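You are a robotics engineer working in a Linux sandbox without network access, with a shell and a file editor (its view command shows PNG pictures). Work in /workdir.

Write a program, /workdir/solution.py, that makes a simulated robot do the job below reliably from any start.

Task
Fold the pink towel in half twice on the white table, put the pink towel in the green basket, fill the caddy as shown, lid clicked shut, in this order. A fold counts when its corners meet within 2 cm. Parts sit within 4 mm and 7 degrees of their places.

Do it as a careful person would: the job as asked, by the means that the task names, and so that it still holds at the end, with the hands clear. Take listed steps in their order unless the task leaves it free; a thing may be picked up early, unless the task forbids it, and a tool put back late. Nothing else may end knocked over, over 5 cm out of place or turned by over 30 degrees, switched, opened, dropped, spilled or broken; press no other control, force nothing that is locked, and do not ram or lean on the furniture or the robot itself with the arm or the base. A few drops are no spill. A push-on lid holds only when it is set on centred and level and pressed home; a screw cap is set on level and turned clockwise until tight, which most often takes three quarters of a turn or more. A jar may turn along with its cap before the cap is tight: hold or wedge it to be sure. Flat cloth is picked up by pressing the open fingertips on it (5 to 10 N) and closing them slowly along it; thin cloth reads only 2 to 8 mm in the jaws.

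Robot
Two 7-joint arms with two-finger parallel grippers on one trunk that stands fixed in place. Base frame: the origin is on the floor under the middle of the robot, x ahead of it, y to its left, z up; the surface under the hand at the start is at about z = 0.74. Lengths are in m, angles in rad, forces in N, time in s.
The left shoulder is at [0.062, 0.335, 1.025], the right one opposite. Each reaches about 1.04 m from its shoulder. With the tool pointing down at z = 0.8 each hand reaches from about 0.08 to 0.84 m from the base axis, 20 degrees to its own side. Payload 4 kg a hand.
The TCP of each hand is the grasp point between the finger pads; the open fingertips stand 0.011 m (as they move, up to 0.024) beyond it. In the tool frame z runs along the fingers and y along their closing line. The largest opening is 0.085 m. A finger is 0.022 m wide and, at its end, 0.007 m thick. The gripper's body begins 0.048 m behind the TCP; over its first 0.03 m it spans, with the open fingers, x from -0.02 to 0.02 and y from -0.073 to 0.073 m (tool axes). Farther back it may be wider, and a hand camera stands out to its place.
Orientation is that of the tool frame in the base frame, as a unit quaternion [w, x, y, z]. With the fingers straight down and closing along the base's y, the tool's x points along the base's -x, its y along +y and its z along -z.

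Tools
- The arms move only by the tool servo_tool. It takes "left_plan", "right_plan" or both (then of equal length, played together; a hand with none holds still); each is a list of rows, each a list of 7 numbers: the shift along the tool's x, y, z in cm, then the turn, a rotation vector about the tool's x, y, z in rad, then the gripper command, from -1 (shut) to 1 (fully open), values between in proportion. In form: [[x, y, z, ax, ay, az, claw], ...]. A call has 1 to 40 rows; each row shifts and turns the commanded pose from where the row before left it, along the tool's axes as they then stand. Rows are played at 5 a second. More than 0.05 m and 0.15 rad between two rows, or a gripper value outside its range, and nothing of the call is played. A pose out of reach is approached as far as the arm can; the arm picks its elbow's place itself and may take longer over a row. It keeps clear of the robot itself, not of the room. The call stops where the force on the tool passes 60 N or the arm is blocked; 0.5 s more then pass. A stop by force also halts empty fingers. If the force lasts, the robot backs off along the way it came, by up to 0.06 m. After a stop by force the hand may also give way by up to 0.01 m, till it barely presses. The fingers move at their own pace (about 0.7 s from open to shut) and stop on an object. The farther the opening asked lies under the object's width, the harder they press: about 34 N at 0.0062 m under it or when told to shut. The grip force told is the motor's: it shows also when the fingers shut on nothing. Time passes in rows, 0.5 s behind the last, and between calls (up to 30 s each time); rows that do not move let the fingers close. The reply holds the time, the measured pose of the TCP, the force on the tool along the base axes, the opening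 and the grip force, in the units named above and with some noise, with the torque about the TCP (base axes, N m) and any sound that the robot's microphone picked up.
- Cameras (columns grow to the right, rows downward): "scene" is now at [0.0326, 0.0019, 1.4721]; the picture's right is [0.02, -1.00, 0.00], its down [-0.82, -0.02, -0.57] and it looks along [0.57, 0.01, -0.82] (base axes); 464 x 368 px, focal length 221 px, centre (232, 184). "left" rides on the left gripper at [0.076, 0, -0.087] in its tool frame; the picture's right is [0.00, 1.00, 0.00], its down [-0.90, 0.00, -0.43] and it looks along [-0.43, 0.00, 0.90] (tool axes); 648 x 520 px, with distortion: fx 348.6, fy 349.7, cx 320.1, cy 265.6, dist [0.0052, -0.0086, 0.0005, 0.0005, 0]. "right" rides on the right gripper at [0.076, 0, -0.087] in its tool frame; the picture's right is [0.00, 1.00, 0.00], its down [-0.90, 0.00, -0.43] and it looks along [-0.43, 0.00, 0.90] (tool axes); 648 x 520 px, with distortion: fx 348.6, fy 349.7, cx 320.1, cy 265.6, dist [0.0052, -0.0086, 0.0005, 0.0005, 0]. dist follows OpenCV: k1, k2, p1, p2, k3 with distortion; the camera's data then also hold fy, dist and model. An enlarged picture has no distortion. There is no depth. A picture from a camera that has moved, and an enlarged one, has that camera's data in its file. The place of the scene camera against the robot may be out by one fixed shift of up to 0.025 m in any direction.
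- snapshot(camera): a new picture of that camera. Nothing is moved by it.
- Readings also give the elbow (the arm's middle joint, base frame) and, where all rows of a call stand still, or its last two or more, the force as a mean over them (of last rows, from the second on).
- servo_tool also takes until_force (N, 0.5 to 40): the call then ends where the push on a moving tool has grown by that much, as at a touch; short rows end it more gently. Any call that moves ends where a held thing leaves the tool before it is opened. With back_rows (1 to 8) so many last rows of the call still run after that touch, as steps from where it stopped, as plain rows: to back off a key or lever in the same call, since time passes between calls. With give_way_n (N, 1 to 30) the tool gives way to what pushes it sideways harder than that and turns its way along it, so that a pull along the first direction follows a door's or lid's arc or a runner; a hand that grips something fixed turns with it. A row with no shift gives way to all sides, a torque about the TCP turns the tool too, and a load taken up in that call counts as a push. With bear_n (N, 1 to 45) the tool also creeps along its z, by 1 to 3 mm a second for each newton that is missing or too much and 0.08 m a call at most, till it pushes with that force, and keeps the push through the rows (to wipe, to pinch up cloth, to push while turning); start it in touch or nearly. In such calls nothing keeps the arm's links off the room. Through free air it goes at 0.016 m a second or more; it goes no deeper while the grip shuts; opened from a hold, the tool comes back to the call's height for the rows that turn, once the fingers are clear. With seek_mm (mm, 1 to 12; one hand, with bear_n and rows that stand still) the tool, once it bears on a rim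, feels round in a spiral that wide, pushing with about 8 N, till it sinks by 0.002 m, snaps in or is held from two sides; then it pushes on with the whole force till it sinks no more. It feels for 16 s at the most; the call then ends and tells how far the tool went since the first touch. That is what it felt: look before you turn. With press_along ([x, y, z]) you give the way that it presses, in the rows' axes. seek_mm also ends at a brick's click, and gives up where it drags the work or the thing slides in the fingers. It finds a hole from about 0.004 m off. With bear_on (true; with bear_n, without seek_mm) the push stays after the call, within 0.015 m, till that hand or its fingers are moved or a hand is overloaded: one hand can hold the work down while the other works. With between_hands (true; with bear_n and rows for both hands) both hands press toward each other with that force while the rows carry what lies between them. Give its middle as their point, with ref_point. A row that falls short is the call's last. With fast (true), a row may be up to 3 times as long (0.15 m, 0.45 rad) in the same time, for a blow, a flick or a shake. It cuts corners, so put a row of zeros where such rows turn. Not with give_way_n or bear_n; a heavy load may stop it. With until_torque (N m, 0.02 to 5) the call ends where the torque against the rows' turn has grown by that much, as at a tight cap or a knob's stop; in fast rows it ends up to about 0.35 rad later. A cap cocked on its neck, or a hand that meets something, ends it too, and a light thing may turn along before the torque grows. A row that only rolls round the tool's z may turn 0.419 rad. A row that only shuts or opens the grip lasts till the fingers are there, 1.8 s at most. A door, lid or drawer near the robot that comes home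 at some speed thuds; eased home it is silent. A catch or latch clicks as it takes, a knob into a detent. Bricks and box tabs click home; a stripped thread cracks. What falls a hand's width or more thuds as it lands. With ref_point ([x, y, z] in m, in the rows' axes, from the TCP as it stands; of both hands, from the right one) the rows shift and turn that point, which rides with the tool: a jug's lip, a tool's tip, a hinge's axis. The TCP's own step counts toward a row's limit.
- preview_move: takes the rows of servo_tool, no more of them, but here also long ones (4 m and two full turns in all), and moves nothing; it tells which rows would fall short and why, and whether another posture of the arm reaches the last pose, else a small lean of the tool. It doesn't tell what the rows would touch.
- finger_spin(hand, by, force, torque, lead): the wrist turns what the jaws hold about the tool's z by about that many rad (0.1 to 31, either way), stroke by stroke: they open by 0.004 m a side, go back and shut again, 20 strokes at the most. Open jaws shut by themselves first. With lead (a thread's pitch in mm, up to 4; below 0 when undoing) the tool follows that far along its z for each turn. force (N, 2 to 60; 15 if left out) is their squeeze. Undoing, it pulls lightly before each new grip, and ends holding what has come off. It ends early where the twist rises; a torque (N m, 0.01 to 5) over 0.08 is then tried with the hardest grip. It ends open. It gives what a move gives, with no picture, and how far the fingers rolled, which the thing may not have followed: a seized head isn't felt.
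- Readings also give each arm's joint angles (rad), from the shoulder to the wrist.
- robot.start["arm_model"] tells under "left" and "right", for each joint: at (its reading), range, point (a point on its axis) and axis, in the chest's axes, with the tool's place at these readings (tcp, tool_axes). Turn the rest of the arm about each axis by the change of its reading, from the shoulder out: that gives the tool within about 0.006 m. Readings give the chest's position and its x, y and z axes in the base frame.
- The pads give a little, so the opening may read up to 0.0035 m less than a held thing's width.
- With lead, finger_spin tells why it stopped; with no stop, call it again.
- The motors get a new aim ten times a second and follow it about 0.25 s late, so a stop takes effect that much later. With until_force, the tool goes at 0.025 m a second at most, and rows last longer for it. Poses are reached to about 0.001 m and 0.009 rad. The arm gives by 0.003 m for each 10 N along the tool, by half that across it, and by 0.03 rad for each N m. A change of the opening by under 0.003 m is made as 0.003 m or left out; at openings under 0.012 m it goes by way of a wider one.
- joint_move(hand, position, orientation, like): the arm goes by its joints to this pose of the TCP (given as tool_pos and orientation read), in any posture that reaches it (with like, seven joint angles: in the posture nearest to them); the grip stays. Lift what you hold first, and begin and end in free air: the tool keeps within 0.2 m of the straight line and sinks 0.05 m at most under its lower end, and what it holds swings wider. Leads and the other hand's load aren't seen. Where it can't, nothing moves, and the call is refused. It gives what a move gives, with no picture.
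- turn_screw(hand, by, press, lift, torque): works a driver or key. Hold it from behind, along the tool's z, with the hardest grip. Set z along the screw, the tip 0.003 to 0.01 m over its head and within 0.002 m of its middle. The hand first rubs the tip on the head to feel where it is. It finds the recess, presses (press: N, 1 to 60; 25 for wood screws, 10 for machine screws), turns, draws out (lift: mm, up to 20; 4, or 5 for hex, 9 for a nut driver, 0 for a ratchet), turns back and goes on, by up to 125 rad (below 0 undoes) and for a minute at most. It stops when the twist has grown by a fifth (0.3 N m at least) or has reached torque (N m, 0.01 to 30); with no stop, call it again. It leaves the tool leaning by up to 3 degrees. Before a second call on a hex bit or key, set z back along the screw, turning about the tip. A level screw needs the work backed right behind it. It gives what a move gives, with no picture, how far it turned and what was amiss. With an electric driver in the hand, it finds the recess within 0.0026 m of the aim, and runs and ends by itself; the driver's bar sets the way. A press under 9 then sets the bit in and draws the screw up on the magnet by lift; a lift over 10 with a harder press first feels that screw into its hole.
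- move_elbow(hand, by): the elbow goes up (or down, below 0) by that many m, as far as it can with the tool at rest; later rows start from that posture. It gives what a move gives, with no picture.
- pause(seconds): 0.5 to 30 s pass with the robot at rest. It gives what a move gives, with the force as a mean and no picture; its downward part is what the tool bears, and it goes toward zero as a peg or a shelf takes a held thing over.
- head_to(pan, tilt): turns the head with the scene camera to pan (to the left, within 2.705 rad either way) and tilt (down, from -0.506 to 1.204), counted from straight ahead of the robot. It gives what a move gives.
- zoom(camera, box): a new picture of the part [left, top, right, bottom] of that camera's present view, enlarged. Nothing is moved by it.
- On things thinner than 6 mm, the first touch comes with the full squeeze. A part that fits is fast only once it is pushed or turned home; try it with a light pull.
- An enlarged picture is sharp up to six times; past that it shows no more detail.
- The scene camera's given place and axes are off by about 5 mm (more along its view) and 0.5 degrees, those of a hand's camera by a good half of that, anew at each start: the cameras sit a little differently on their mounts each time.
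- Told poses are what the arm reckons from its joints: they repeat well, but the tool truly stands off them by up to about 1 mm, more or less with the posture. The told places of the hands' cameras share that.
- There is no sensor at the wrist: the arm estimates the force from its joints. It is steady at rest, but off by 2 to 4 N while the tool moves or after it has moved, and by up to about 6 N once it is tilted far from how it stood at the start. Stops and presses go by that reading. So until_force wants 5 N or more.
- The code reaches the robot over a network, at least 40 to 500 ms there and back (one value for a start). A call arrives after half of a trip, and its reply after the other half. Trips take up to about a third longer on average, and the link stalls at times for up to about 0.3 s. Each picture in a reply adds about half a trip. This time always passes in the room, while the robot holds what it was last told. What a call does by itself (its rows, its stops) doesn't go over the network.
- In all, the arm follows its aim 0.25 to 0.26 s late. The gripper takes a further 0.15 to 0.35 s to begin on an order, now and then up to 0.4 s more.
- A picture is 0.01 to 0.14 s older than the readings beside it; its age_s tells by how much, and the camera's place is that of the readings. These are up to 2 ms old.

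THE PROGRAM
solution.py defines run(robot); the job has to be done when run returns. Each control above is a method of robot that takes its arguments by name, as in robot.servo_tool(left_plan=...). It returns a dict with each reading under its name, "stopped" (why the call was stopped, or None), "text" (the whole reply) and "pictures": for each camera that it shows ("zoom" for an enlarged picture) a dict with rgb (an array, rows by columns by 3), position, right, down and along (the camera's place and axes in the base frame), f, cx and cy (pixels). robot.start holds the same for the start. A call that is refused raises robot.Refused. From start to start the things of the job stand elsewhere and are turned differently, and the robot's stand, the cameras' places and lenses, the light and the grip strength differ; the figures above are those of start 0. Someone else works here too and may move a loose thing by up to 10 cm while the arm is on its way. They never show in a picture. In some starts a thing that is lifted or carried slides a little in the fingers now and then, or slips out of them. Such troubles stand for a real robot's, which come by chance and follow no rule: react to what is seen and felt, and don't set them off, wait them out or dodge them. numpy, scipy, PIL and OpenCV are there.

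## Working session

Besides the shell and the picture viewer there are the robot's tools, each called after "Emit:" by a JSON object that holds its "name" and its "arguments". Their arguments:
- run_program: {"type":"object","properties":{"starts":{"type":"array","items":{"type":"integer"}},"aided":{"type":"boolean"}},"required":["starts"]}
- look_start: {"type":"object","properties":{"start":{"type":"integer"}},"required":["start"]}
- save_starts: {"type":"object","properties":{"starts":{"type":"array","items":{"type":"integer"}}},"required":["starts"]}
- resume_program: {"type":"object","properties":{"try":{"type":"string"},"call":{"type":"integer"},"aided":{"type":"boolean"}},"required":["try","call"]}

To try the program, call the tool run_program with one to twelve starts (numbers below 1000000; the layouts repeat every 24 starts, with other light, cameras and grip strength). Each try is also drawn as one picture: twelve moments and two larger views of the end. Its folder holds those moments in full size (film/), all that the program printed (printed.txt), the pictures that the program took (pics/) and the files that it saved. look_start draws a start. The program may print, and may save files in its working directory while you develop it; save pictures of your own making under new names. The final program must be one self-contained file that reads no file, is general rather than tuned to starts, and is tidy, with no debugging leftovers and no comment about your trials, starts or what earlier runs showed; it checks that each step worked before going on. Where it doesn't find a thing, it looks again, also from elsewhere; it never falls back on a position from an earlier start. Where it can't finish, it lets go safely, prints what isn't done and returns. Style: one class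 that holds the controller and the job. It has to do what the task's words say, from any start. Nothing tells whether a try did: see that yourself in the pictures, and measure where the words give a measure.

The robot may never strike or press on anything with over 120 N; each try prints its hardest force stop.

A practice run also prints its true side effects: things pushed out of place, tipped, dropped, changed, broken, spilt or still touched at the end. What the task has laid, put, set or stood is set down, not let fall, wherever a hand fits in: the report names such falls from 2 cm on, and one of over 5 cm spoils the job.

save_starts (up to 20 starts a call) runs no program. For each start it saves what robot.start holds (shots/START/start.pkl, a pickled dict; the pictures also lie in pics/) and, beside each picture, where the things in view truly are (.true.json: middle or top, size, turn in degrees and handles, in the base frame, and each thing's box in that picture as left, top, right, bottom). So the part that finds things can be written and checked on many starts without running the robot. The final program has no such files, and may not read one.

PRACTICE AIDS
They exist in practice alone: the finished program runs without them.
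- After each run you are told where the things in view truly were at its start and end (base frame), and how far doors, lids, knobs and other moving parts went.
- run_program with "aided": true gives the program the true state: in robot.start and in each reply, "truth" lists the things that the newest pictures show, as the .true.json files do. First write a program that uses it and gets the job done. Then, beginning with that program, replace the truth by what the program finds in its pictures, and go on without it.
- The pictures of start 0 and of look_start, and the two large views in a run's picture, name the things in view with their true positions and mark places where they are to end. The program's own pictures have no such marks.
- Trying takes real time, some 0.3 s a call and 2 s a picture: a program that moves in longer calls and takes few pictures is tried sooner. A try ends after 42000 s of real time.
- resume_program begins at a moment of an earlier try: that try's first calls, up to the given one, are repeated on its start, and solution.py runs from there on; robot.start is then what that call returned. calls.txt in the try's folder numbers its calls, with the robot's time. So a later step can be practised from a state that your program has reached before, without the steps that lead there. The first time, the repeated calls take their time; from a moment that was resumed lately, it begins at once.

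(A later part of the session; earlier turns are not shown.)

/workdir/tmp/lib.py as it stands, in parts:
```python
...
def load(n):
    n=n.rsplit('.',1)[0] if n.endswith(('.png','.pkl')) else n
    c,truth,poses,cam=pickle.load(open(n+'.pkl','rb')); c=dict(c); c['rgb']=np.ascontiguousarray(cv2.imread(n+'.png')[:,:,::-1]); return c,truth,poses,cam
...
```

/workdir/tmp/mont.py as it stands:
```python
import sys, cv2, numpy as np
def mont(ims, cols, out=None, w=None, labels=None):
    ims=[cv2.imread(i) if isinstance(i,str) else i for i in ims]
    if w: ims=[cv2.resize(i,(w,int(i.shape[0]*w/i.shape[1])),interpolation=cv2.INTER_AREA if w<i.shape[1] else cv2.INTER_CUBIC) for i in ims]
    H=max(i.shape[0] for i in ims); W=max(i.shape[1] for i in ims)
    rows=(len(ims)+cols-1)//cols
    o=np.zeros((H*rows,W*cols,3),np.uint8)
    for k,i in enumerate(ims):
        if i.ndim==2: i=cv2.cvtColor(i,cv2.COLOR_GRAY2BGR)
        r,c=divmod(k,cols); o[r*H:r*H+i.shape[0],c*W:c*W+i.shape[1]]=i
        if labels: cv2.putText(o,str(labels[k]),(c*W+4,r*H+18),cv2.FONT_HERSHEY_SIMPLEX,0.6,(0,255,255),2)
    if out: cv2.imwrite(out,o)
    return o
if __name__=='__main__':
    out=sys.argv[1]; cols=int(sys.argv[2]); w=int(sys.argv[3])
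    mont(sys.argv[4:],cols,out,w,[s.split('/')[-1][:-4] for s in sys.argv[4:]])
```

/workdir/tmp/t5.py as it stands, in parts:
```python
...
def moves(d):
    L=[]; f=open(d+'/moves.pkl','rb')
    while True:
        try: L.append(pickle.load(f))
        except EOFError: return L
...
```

Emit:
{"name": "run_program", "arguments": {"starts": [1200,1209,1212,1213,1215,1216,1217,1221], "aided": false}}

```text
start 1200: the program ran to its end; ended at 1494 s after 676 calls; force stops 0; side effects: towel basket was pushed out of place; picture: runs/086_start1200/film.png
truly, at the start (base frame, m): pink towel middle [0.487, -0.048, 0.757], its own corners [[0.515, -0.036, 0.743], [0.418, 0.044, 0.744], [0.443, -0.177, 0.743], [0.621, -0.115, 0.744]], 42% lying open; white table top [0.73, -0.31, 0.74], turned -90.0 degrees; green basket top [0.473, 0.22, 0.744], turned -94.0 degrees; wash caddy middle [0.661, -0.01, 0.758], turned -83.0 degrees; blue soap dish middle [0.439, -0.246, 0.754], turned -102.0 degrees; yellow soap middle [0.416, -0.356, 0.757], turned -102.0 degrees; red tooth mug middle [0.657, -0.263, 0.788], turned 134.0 degrees; toothpaste tube middle [0.496, -0.453, 0.802], turned -17.0 degrees; wooden comb middle [0.559, -0.389, 0.819], turned -102.0 degrees; orange toothbrush middle [0.61, -0.415, 0.833], turned -102.0 degrees; soap dish lid middle [0.532, -0.256, 0.755], turned -96.0 degrees; grey toiletries tray middle [0.521, -0.319, 0.762], turned -102.0 degrees; green basket middle [0.473, 0.22, 0.76], turned -94.0 degrees; wash caddy leaflet middle [0.867, -0.018, 0.873], turned -95.0 degrees
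truly, at the end (base frame, m): pink towel middle [0.391, 0.204, 0.758], its own corners [[0.447, 0.127, 0.747], [0.44, 0.124, 0.766], [0.458, 0.136, 0.762], [0.452, 0.12, 0.757]], 25% lying open; white table top [0.73, -0.31, 0.74], turned -90.0 degrees; green basket top [0.407, 0.194, 0.744], turned -98.0 degrees; wash caddy middle [0.434, -0.661, 0.758], turned -90.0 degrees; blue soap dish middle [0.434, -0.589, 0.78], turned 90.0 degrees; red tooth mug middle [0.435, -0.67, 0.79], turned -22.0 degrees; toothpaste tube middle [0.435, -0.725, 0.808], turned -90.0 degrees; wooden comb middle [0.457, -0.763, 0.821], turned -90.0 degrees; orange toothbrush middle [0.412, -0.763, 0.835], turned -90.0 degrees; soap dish lid middle [0.434, -0.589, 0.795], turned 90.0 degrees; green basket middle [0.407, 0.194, 0.76], turned -98.0 degrees
Setback with the towel: the towel slipped
Trying again: the towel slipped
Trying again: the towel's corner could not be gripped
The towel's corners lie 25 mm apart.
The towel's corners lie 23 mm apart.
Not done: fold the towel twice so that its corners meet.

start 1209: the program ran to its end; ended at 1387 s after 611 calls; force stops 0; side effects: none; picture: runs/086_start1209/film.png
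truly, at the start (base frame, m): pink towel middle [0.523, -0.013, 0.76], its own corners [[0.555, -0.006, 0.743], [0.455, 0.068, 0.746], [0.465, -0.153, 0.743], [0.629, -0.038, 0.806]], 37% lying open; white table top [0.78, -0.31, 0.74], turned -90.0 degrees; green basket top [0.505, 0.333, 0.744], turned -86.0 degrees; wash caddy middle [0.641, -0.076, 0.758], turned -145.0 degrees; blue soap dish middle [0.481, -0.28, 0.754], turned -103.0 degrees; yellow soap middle [0.456, -0.39, 0.757], turned -103.0 degrees; red tooth mug middle [0.676, -0.297, 0.788], turned -130.0 degrees; toothpaste tube middle [0.674, -0.391, 0.806], turned -39.0 degrees; wooden comb middle [0.6, -0.425, 0.819], turned -103.0 degrees; orange toothbrush middle [0.649, -0.452, 0.833], turned -103.0 degrees; soap dish lid middle [0.578, -0.294, 0.755], turned 168.0 degrees; grey toiletries tray middle [0.561, -0.355, 0.762], turned -103.0 degrees; green basket middle [0.505, 0.333, 0.76], turned -86.0 degrees
truly, at the end (base frame, m): pink towel middle [0.483, 0.348, 0.759], its own corners [[0.562, 0.286, 0.763], [0.563, 0.289, 0.755], [0.554, 0.287, 0.749], [0.54, 0.272, 0.757]], 25% lying open; white table top [0.78, -0.31, 0.74], turned -90.0 degrees; green basket top [0.505, 0.333, 0.744], turned -86.0 degrees; wash caddy middle [0.466, -0.687, 0.758], turned -90.0 degrees; blue soap dish middle [0.467, -0.615, 0.78], turned 90.0 degrees; red tooth mug middle [0.467, -0.695, 0.79], turned 118.0 degrees; toothpaste tube middle [0.465, -0.752, 0.808], turned -90.0 degrees; wooden comb middle [0.489, -0.789, 0.821], turned -90.0 degrees; orange toothbrush middle [0.444, -0.789, 0.835], turned -91.0 degrees; soap dish lid middle [0.467, -0.615, 0.795], turned 90.0 degrees; green basket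 middle [0.505, 0.333, 0.76], turned -86.0 degrees
The towel's corners lie 18 mm apart.
The towel's corners lie 42 mm apart.
Setback with the towel: its corners do not meet
The towel's corners lie 26 mm apart.
The towel's corners lie 28 mm apart.
Not done: fold the towel twice so that its corners meet.

start 1212: the program ran to its end; ended at 1530 s after 670 calls; force stops 0; side effects: none; picture: runs/086_start1212/film.png
truly, at the start (base frame, m): pink towel middle [0.442, 0.003, 0.757], its own corners [[0.473, 0.017, 0.743], [0.373, 0.091, 0.745], [0.355, -0.139, 0.743], [0.563, -0.077, 0.767]], 46% lying open; white table top [0.68, -0.31, 0.74], turned -90.0 degrees; green basket top [0.41, 0.326, 0.744], turned -93.0 degrees; wash caddy middle [0.586, 0.012, 0.758], turned -77.0 degrees; blue soap dish middle [0.369, -0.267, 0.754], turned -92.0 degrees; yellow soap middle [0.366, -0.38, 0.757], turned -92.0 degrees; red tooth mug middle [0.492, -0.17, 0.784], turned 160.0 degrees; toothpaste tube middle [0.446, -0.397, 0.806], turned -92.0 degrees; wooden comb middle [0.514, -0.386, 0.819], turned -92.0 degrees; orange toothbrush middle [0.568, -0.403, 0.833], turned -92.0 degrees; soap dish lid middle [0.539, -0.298, 0.755], turned -55.0 degrees; grey toiletries tray middle [0.462, -0.325, 0.762], turned -92.0 degrees; green basket middle [0.41, 0.326, 0.76], turned -93.0 degrees; wash caddy leaflet middle [0.797, -0.068, 0.873], turned -88.0 degrees
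truly, at the end (base frame, m): pink towel middle [0.396, 0.341, 0.76], its own corners [[0.474, 0.278, 0.772], [0.466, 0.27, 0.765], [0.46, 0.275, 0.748], [0.447, 0.262, 0.765]], 24% lying open; white table top [0.68, -0.31, 0.74], turned -90.0 degrees; green basket top [0.41, 0.326, 0.744], turned -93.0 degrees; wash caddy middle [0.41, -0.668, 0.758], turned -90.0 degrees; blue soap dish middle [0.411, -0.598, 0.783], turned 90.0 degrees; red tooth mug middle [0.41, -0.678, 0.79], turned -19.0 degrees; toothpaste tube middle [0.41, -0.733, 0.808], turned -90.0 degrees; wooden comb middle [0.433, -0.77, 0.821], turned -91.0 degrees; orange toothbrush middle [0.388, -0.771, 0.835], turned -90.0 degrees; soap dish lid middle [0.411, -0.597, 0.798], turned 89.0 degrees; green basket middle [0.41, 0.326, 0.76], turned -93.0 degrees; yellow t-shirt middle [0.643, -0.921, 0.772], its own corners (two of the hem, then the upper outer ends) [[0.564, -0.925, 0.741], [0.636, -0.917, 0.741], [0.692, -1.019, 0.741], [0.588, -0.844, 0.741]], the middle of its top edge [0.727, -0.944, 0.745], 20% lying open
The towel's corners lie 30 mm apart.
Setback with the towel: its corners do not meet
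Setback with the towel: the towel slipped
Trying again: the towel slipped
Trying again: the towel's corner is gone
The towel's corners lie 33 mm apart.
The towel's corners lie 35 mm apart.
Not done: fold the towel twice so that its corners meet.

start 1213: the program ran to its end; ended at 1055 s after 545 calls; force stops 0; side effects: none; picture: runs/086_start1213/film.png
truly, at the start (base frame, m): pink towel middle [0.516, 0.106, 0.757], its own corners [[0.563, 0.118, 0.743], [0.461, 0.211, 0.747], [0.444, -0.026, 0.743], [0.638, 0.015, 0.744]], 43% lying open; white table top [0.78, -0.21, 0.74], turned -90.0 degrees; green basket top [0.516, 0.428, 0.744], turned -83.0 degrees; wash caddy middle [0.703, 0.089, 0.758], turned 96.0 degrees; blue soap dish middle [0.489, -0.194, 0.754], turned -87.0 degrees; yellow soap middle [0.494, -0.306, 0.757], turned -87.0 degrees; red tooth mug middle [0.687, -0.166, 0.788], turned -19.0 degrees; toothpaste tube middle [0.637, -0.078, 0.802], turned -3.0 degrees; wooden comb middle [0.643, -0.301, 0.819], turned -87.0 degrees; orange toothbrush middle [0.697, -0.314, 0.833], turned -87.0 degrees; soap dish lid middle [0.579, -0.189, 0.755], turned -87.0 degrees; grey toiletries tray middle [0.586, -0.244, 0.762], turned -87.0 degrees; green basket middle [0.516, 0.428, 0.76], turned -83.0 degrees
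truly, at the end (base frame, m): pink towel middle [0.492, 0.432, 0.759], its own corners [[0.563, 0.37, 0.747], [0.558, 0.362, 0.765], [0.576, 0.374, 0.764], [0.573, 0.373, 0.758]], 26% lying open; white table top [0.78, -0.21, 0.74], turned -90.0 degrees; green basket top [0.516, 0.428, 0.744], turned -83.0 degrees; wash caddy middle [0.474, -0.58, 0.758], turned -90.0 degrees; blue soap dish middle [0.474, -0.507, 0.78], turned 90.0 degrees; red tooth mug middle [0.474, -0.589, 0.79], turned -154.0 degrees; toothpaste tube middle [0.474, -0.644, 0.808], turned -91.0 degrees; wooden comb middle [0.559, -0.676, 0.743], turned -180.0 degrees; orange toothbrush middle [0.7, -0.313, 0.833], turned -87.0 degrees; soap dish lid middle [0.474, -0.507, 0.795], turned 89.0 degrees; green basket middle [0.516, 0.428, 0.76], turned -83.0 degrees; yellow t-shirt middle [0.743, -0.82, 0.772], its own corners (two of the hem, then the upper outer ends) [[0.664, -0.825, 0.741], [0.736, -0.817, 0.741], [0.793, -0.919, 0.741], [0.689, -0.744, 0.741]], the middle of its top edge [0.827, -0.843, 0.745], 20% lying open
The towel's corners lie 25 mm apart.
The towel's corners lie 23 mm apart.
Trying again: the comb slipped
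Trying again: the comb does not stand where it can be seen
Trying again: the comb does not stand where it can be seen
Trying again: the comb did not stay between the fingers
Trying again: the comb does not stand where it can be seen
Trying again: the comb does not stand where it can be seen
Stopped, because the comb is not in its place.
Not done: fold the towel twice so that its corners meet, set in the comb, set in the toothbrush, stand the comb and the toothbrush straight.

start 1215: the program ran to its end; ended at 1190 s after 546 calls; force stops 0; side effects: none; picture: runs/086_start1215/film.png
truly, at the start (base frame, m): pink towel middle [0.426, -0.003, 0.762], its own corners [[0.454, 0.006, 0.743], [0.353, 0.069, 0.746], [0.371, -0.142, 0.743], [0.541, -0.077, 0.783]], 38% lying open; white table top [0.68, -0.31, 0.74], turned -90.0 degrees; green basket top [0.416, 0.336, 0.744], turned -92.0 degrees; wash caddy middle [0.533, 0.016, 0.758], turned 73.0 degrees; blue soap dish middle [0.405, -0.291, 0.754], turned -96.0 degrees; yellow soap middle [0.394, -0.404, 0.757], turned -96.0 degrees; red tooth mug middle [0.502, -0.169, 0.784], turned -13.0 degrees; toothpaste tube middle [0.454, -0.374, 0.806], turned 175.0 degrees; wooden comb middle [0.541, -0.42, 0.819], turned -96.0 degrees; orange toothbrush middle [0.594, -0.44, 0.833], turned -96.0 degrees; soap dish lid middle [0.495, -0.3, 0.755], turned -96.0 degrees; grey toiletries tray middle [0.494, -0.355, 0.762], turned -96.0 degrees; green basket middle [0.416, 0.336, 0.76], turned -92.0 degrees
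truly, at the end (base frame, m): pink towel middle [0.398, 0.349, 0.758], its own corners [[0.459, 0.274, 0.748], [0.452, 0.275, 0.775], [0.464, 0.275, 0.774], [0.468, 0.269, 0.763]], 26% lying open; white table top [0.68, -0.31, 0.74], turned -90.0 degrees; green basket top [0.416, 0.336, 0.744], turned -92.0 degrees; wash caddy middle [0.411, -0.688, 0.758], turned -90.0 degrees; blue soap dish middle [0.411, -0.616, 0.78], turned 90.0 degrees; red tooth mug middle [0.411, -0.697, 0.79], turned 166.0 degrees; toothpaste tube middle [0.412, -0.751, 0.808], turned 90.0 degrees; wooden comb middle [0.434, -0.79, 0.821], turned -90.0 degrees; orange toothbrush middle [0.39, -0.792, 0.835], turned -87.0 degrees; soap dish lid middle [0.411, -0.616, 0.795], turned 90.0 degrees; green basket middle [0.416, 0.336, 0.76], turned -92.0 degrees; yellow t-shirt middle [0.643, -0.921, 0.772], its own corners (two of the hem, then the upper outer ends) [[0.564, -0.925, 0.741], [0.636, -0.917, 0.741], [0.692, -1.019, 0.741], [0.588, -0.844, 0.741]], the middle of its top edge [0.727, -0.944, 0.745], 20% lying open
The towel's corners lie 18 mm apart.
The towel's corners lie 33 mm apart.
Trying again: the fingers do not get round the comb
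Not done: fold the towel twice so that its corners meet.

start 1216: the program ran to its end; ended at 1385 s after 567 calls; force stops 0; side effects: none; picture: runs/086_start1216/film.png
truly, at the start (base frame, m): pink towel middle [0.548, -0.042, 0.764], its own corners [[0.576, -0.021, 0.743], [0.477, 0.029, 0.743], [0.507, -0.19, 0.743], [0.682, -0.069, 0.77]], 38% lying open; white table top [0.78, -0.31, 0.74], turned -90.0 degrees; green basket top [0.527, 0.295, 0.744], turned -89.0 degrees; wash caddy middle [0.645, 0.007, 0.758], turned 64.0 degrees; blue soap dish middle [0.448, -0.283, 0.754], turned -89.0 degrees; yellow soap middle [0.45, -0.396, 0.757], turned -89.0 degrees; red tooth mug middle [0.659, -0.302, 0.788], turned -127.0 degrees; toothpaste tube middle [0.522, -0.411, 0.806], turned 164.0 degrees; wooden comb middle [0.598, -0.395, 0.819], turned -89.0 degrees; orange toothbrush middle [0.653, -0.409, 0.833], turned -89.0 degrees; soap dish lid middle [0.537, -0.281, 0.755], turned -89.0 degrees; grey toiletries tray middle [0.544, -0.336, 0.762], turned -89.0 degrees; green basket middle [0.527, 0.295, 0.76], turned -89.0 degrees
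truly, at the end (base frame, m): pink towel middle [0.503, 0.307, 0.76], its own corners [[0.583, 0.247, 0.769], [0.581, 0.238, 0.755], [0.552, 0.226, 0.747], [0.566, 0.241, 0.775]], 25% lying open; white table top [0.78, -0.31, 0.74], turned -90.0 degrees; green basket top [0.527, 0.295, 0.744], turned -89.0 degrees; wash caddy middle [0.485, -0.682, 0.758], turned -90.0 degrees; blue soap dish middle [0.486, -0.309, 0.754], turned -88.0 degrees; yellow soap middle [0.45, -0.396, 0.757], turned -89.0 degrees; red tooth mug middle [0.659, -0.302, 0.788], turned -127.0 degrees; toothpaste tube middle [0.522, -0.411, 0.806], turned 164.0 degrees; wooden comb middle [0.598, -0.395, 0.819], turned -89.0 degrees; orange toothbrush middle [0.652, -0.409, 0.833], turned -89.0 degrees; soap dish lid middle [0.551, -0.278, 0.755], turned -89.0 degrees; grey toiletries tray middle [0.544, -0.336, 0.762], turned -89.0 degrees; green basket middle [0.527, 0.295, 0.76], turned -89.0 degrees
The towel's corners lie 32 mm apart.
Setback with the towel: its corners do not meet
Trying again: the towel slipped
Setback with the towel: the towel does not come to lie flat
The towel's corners lie 38 mm apart.
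The towel's corners lie 54 mm apart.
Trying again: the soap dish did not stay between the fingers
Trying again: the soap dish did not stay between the fingers
Trying again: the soap dish did not stay between the fingers
Trying again: the soap dish did not stay between the fingers
Trying again: the soap dish did not stay between the fingers
Trying again: the soap dish did not stay between the fingers
Stopped, because the soap dish is not in its place.
Not done: fold the towel twice so that its corners meet, set in the soap dish, set in the soap, set in the lid, set in the mug, set in the toothpaste, set in the comb, set in the toothbrush, stand the comb and the toothbrush straight.

start 1217: the program ran to its end; ended at 1245 s after 419 calls; force stops 0; side effects: towel basket was pushed out of place; picture: runs/086_start1217/film.png
truly, at the start (base frame, m): pink towel middle [0.439, 0.301, 0.766], its own corners [[0.467, 0.307, 0.743], [0.375, 0.383, 0.743], [0.346, 0.163, 0.743], [0.566, 0.212, 0.771]], 44% lying open; white table top [0.68, -0.01, 0.74], turned -90.0 degrees; green basket top [0.409, 0.602, 0.744], turned -91.0 degrees; wash caddy middle [0.53, 0.272, 0.758], turned 7.0 degrees; blue soap dish middle [0.379, 0.006, 0.754], turned -85.0 degrees; yellow soap middle [0.389, -0.107, 0.757], turned -85.0 degrees; red tooth mug middle [0.598, -0.033, 0.788], turned 126.0 degrees; toothpaste tube middle [0.469, 0.131, 0.802], turned -131.0 degrees; wooden comb middle [0.537, -0.096, 0.819], turned -85.0 degrees; orange toothbrush middle [0.592, -0.106, 0.833], turned -85.0 degrees; soap dish lid middle [0.469, 0.014, 0.755], turned -85.0 degrees; grey toiletries tray middle [0.479, -0.041, 0.762], turned -85.0 degrees; green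 basket middle [0.409, 0.602, 0.76], turned -91.0 degrees; wash caddy leaflet middle [0.772, 0.227, 0.873], turned -89.0 degrees
truly, at the end (base frame, m): pink towel middle [0.529, 0.266, 0.747], its own corners [[0.548, 0.364, 0.752], [0.63, 0.125, 0.752], [0.373, 0.147, 0.75], [0.5, 0.359, 0.748]], 70% lying open; white table top [0.68, -0.01, 0.74], turned -90.0 degrees; green basket top [0.308, 0.346, 0.744], turned 75.0 degrees; wash caddy middle [0.41, -0.379, 0.758], turned -90.0 degrees; blue soap dish middle [0.379, 0.006, 0.754], turned -85.0 degrees; yellow soap middle [0.389, -0.107, 0.757], turned -85.0 degrees; red tooth mug middle [0.598, -0.033, 0.788], turned 126.0 degrees; toothpaste tube middle [0.565, -0.299, 0.802], turned 90.0 degrees; wooden comb middle [0.537, -0.096, 0.819], turned -85.0 degrees; orange toothbrush middle [0.592, -0.106, 0.833], turned -85.0 degrees; soap dish lid middle [0.469, 0.014, 0.755], turned -85.0 degrees; wash caddy leaflet middle [0.772, 0.227, 0.873], turned -89.0 degrees; grey toiletries tray middle [0.479, -0.041, 0.762], turned -85.0 degrees; green basket middle [0.308, 0.346, 0.76], turned 75.0 degrees
The towel's corners lie 28 mm apart.
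The towel's corners lie 37 mm apart.
Setback with the towel: its corners do not meet
Setback with the towel: the towel slipped
Trying again: the towel's corner could not be gripped
Setback with the towel: the towel does not come to lie flat
Stopped, because the towel could not be folded in time.
Not done: fold the towel twice so that its corners meet, put the towel in the basket, set in the soap dish, set in the soap, set in the lid, set in the mug, set in the toothpaste, set in the comb, set in the toothbrush, stand the comb and the toothbrush straight.

start 1221: the program ran to its end; ended at 1822 s after 876 calls; force stops 0; side effects: none; picture: runs/086_start1221/film.png
truly, at the start (base frame, m): pink towel middle [0.563, -0.029, 0.757], its own corners [[0.592, -0.018, 0.743], [0.5, 0.065, 0.744], [0.497, -0.156, 0.743], [0.674, -0.138, 0.745]], 43% lying open; white table top [0.78, -0.31, 0.74], turned -90.0 degrees; green basket top [0.527, 0.315, 0.744], turned -82.0 degrees; wash caddy middle [0.687, 0.014, 0.758], turned 101.0 degrees; blue soap dish middle [0.465, -0.299, 0.754], turned -89.0 degrees; yellow soap middle [0.466, -0.412, 0.757], turned -89.0 degrees; red tooth mug middle [0.679, -0.319, 0.788], turned 158.0 degrees; toothpaste tube middle [0.52, -0.183, 0.802], turned 123.0 degrees; wooden comb middle [0.614, -0.412, 0.819], turned -89.0 degrees; orange toothbrush middle [0.668, -0.427, 0.833], turned -89.0 degrees; soap dish lid middle [0.578, -0.326, 0.755], turned 76.0 degrees; green basket middle [0.527, 0.315, 0.76], turned -82.0 degrees
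truly, at the end (base frame, m): pink towel middle [0.516, 0.328, 0.762], its own corners [[0.577, 0.255, 0.747], [0.573, 0.254, 0.767], [0.594, 0.275, 0.759], [0.59, 0.256, 0.753]], 25% lying open; white table top [0.78, -0.31, 0.74], turned -90.0 degrees; green basket top [0.527, 0.315, 0.744], turned -82.0 degrees; wash caddy middle [0.493, -0.691, 0.758], turned -90.0 degrees; blue soap dish middle [0.493, -0.618, 0.78], turned 90.0 degrees; red tooth mug middle [0.493, -0.699, 0.79], turned 5.0 degrees; toothpaste tube middle [0.494, -0.755, 0.808], turned 90.0 degrees; wooden comb middle [0.517, -0.793, 0.821], turned -90.0 degrees; orange toothbrush middle [0.472, -0.795, 0.835], turned -90.0 degrees; soap dish lid middle [0.493, -0.618, 0.795], turned -90.0 degrees; green basket middle [0.527, 0.315, 0.76], turned -82.0 degrees; yellow t-shirt middle [0.743, -0.92, 0.772], its own corners (two of the hem, then the upper outer ends) [[0.664, -0.925, 0.741], [0.736, -0.917, 0.741], [0.793, -1.019, 0.741], [0.689, -0.844, 0.741]], the middle of its top edge [0.827, -0.943, 0.745], 20% lying open
Trying again: the toothpaste slipped
Setback with the towel: the towel slipped
Setback with the towel: the towel does not lie as an even rectangle
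Trying again: the towel's corner is gone
Trying again: the towel's corner is gone
The towel's corners lie 26 mm apart.
The towel's corners lie 32 mm apart.
Trying again: the lid does not go in
Trying again: the lid does not go in
Not done: fold the towel twice so that its corners meet.
```

```bash
cd /workdir; cp solution.py tmp/solution_086.py; ls runs/086_start1216/pics/*.png | tail -32 | xargs -n1 basename | tr '\n' ' '; echo; tail -48 runs/086_start1216/calls.txt | cut -c1-150; python3 tmp/mont.py tmp/m1.png 3 520 $(ls runs/086_start1216/pics/*.png | tail -18 | head -6)
```

```text
483_left.png 484_zoom.png 486_left.png 487_zoom.png 490_left.png 494_right.png 498_right.png 502_right.png 506_right.png 510_right.png 512_right.png 515_right.png 520_right.png 523_right.png 529_right.png 534_right.png 537_right.png 546_right.png 551_right.png 554_right.png 562_right.png 567_right.png 570_right.png 579_right.png 585_right.png 588_right.png 596_right.png 601_right.png 604_right.png 612_right.png 618_right.png 621_right.png 
520 1295.9 s joint_move
521 1297.2 s servo_tool
522 1298.2 s servo_tool
523 1298.4 s snapshot
524 1299.7 s servo_tool
525 1305.0 s joint_move
526 1306.0 s servo_tool
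527 1308.6 s servo_tool
528 1308.7 s snapshot
529 1310.0 s servo_tool
530 1312.5 s servo_tool
531 1312.6 s snapshot
532 1315.2 s servo_tool
533 1317.7 s servo_tool
534 1319.3 s servo_tool
535 1321.5 s servo_tool
536 1326.9 s joint_move
537 1328.1 s servo_tool
538 1329.9 s servo_tool
539 1330.0 s snapshot
540 1331.3 s servo_tool
541 1336.6 s joint_move
542 1337.9 s servo_tool
543 1339.7 s servo_tool
544 1339.8 s snapshot
545 1341.1 s servo_tool
546 1344.0 s servo_tool
547 1344.1 s snapshot
548 1346.5 s servo_tool
549 1348.9 s servo_tool
550 1350.5 s servo_tool
551 1352.7 s servo_tool
552 1358.0 s joint_move
553 1359.3 s servo_tool
554 1360.4 s servo_tool
555 1360.6 s snapshot
556 1361.8 s servo_tool
557 1367.3 s joint_move
558 1368.6 s servo_tool
559 1371.1 s servo_tool
560 1371.3 s snapshot
561 1372.6 s servo_tool
562 1375.5 s servo_tool
563 1375.6 s snapshot
564 1378.0 s servo_tool
565 1380.5 s servo_tool
566 1382.1 s servo_tool
567 1384.5 s servo_tool
```

View /workdir/tmp/m1.png

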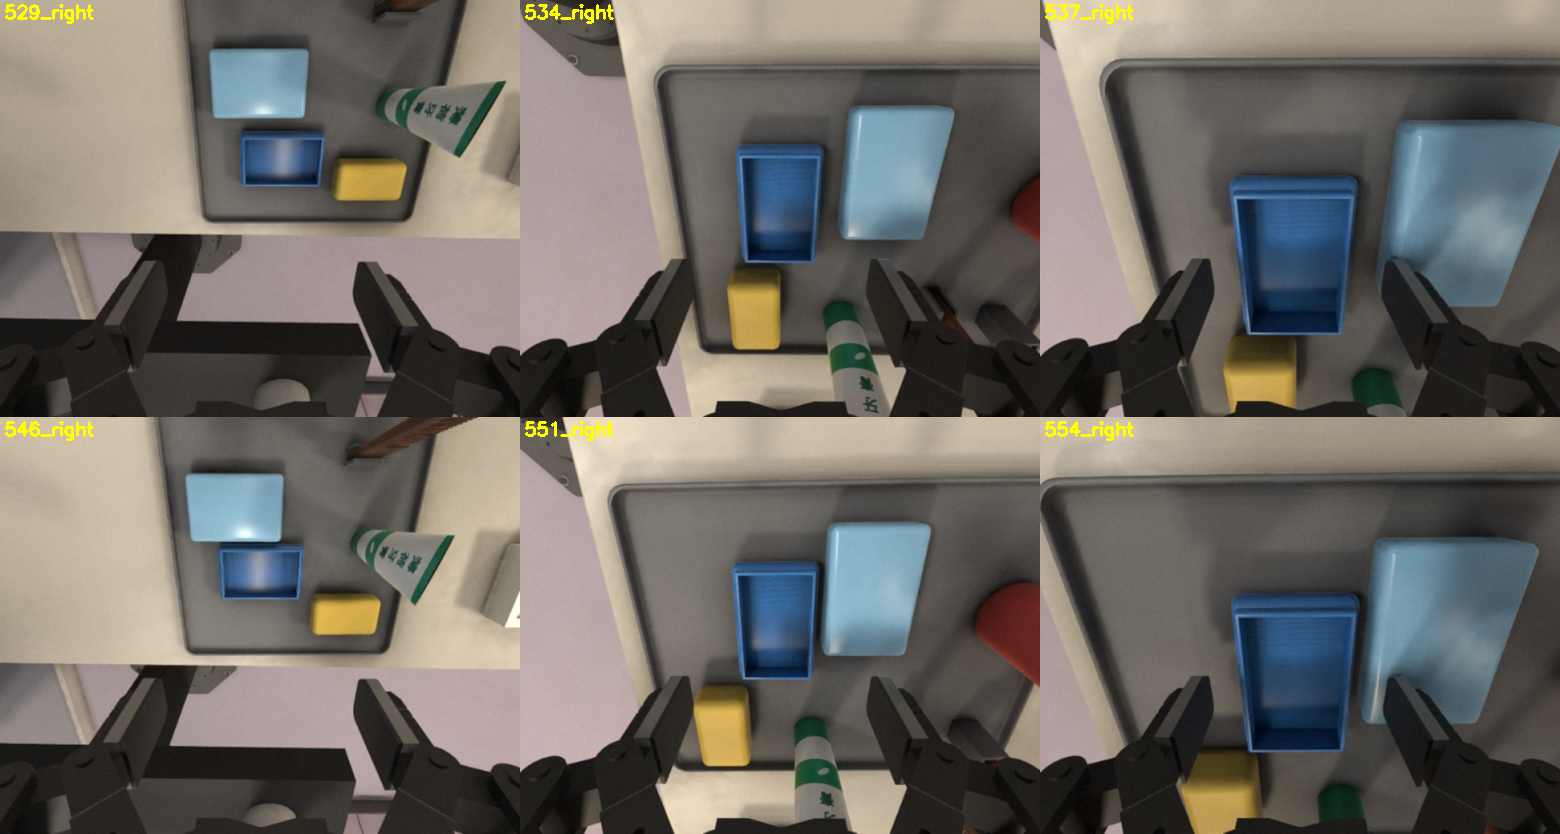

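View /workdir/runs/086_start1200/film.png

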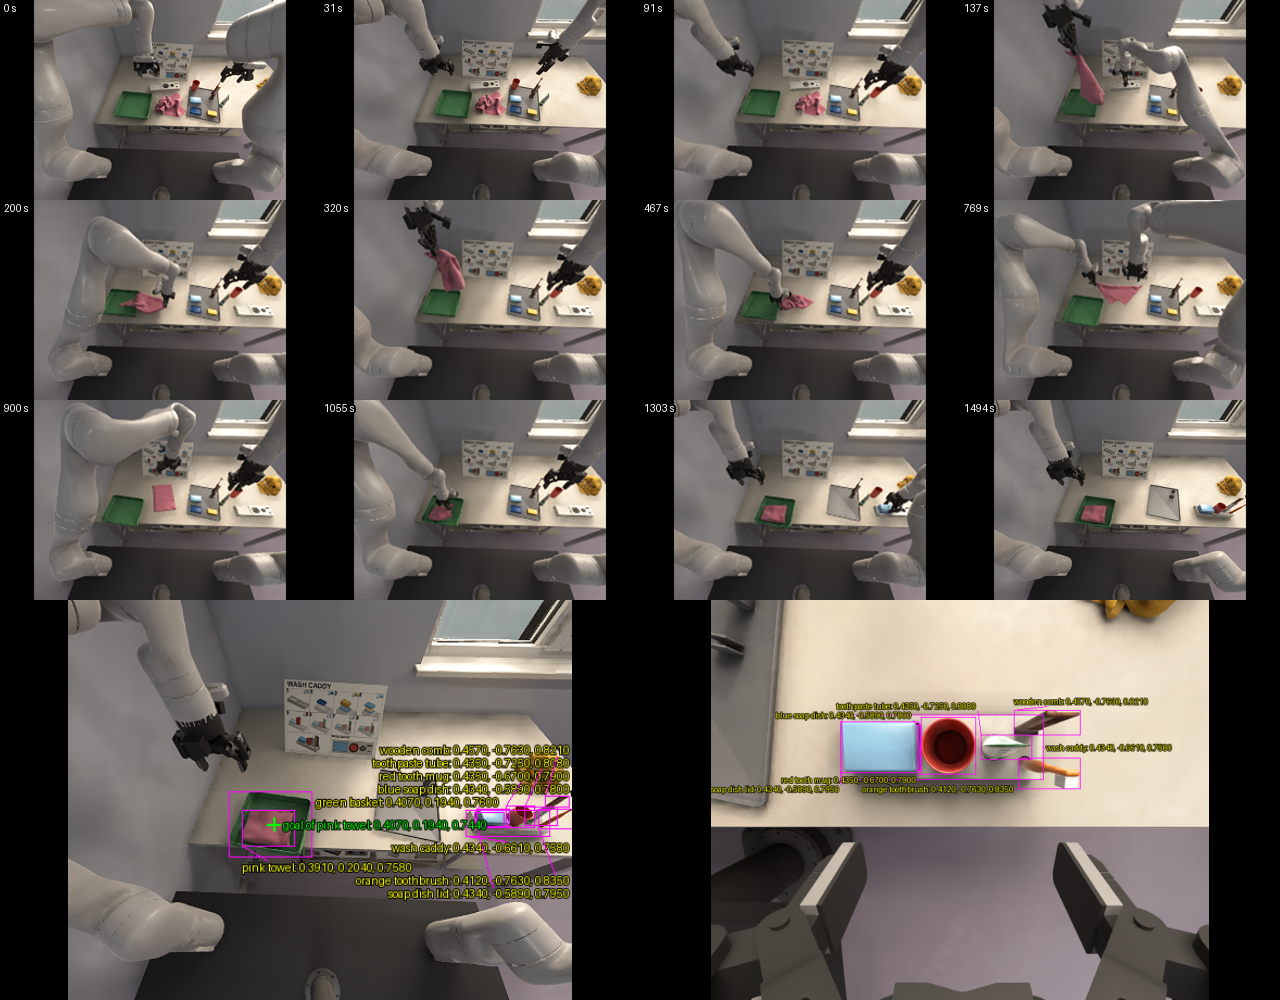

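```bash
cd /workdir; python3 - <<'E'
import json,glob,numpy as np,pickle,sys
for f in sorted(glob.glob('runs/086_start1216/pics/*_right.json'))[-27:-12]:
    j=json.load(open(f)); r,d,a=(np.array(j[k]) for k in('right','down','along')); z=0.9*a-0.43*d; x=-0.43*a-0.9*d
    z/=np.linalg.norm(z); x/=np.linalg.norm(x)
    print(f[-14:],np.round(np.array(j['position'])-0.076*x+0.087*z,3),np.round(z,2))
m=pickle.load(open('runs/086_start1216/moves.pkl','rb')); print(type(m),len(m)); 
E
python3 tmp/mont.py tmp/m1.png 3 520 $(ls runs/086_start1216/pics/*.png | tail -23 | head -6)
```

```text
494_right.json [ 0.499 -0.677  0.943] [-0.  0. -1.]
498_right.json [ 0.481 -0.727  0.916] [-0.    0.3  -0.95]
502_right.json [ 0.436 -0.682  0.918] [ 0.3  -0.01 -0.95]
506_right.json [ 0.481 -0.637  0.918] [-0.   -0.3  -0.96]
510_right.json [ 0.515 -0.338  1.07 ] [ 0.25 -0.   -0.97]
512_right.json [ 0.534 -0.366  1.07 ] [ 0.09  0.23 -0.97]
515_right.json [ 0.462 -0.281  0.943] [-0.   -0.01 -1.  ]
520_right.json [ 0.448 -0.282  0.841] [-0.  0. -1.]
523_right.json [ 0.449 -0.281  0.773] [ 0.01  0.01 -1.  ]
529_right.json [ 0.462 -0.282  0.947] [ 0. -0. -1.]
534_right.json [ 0.468 -0.305  0.841] [-0. -0. -1.]
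537_right.json [ 0.47  -0.304  0.778] [ 0.01  0.   -1.  ]
546_right.json [ 0.483 -0.304  0.948] [-0. -0. -1.]
551_right.json [ 0.494 -0.305  0.841] [-0.  0. -1.]
554_right.json [ 0.494 -0.304  0.777] [ 0.01 -0.01 -1.  ]Traceback (most recent call last):
  File "<stdin>", line 6, in <module>
FileNotFoundError: [Errno 2] No such file or directory: 'runs/086_start1216/moves.pkl'
```

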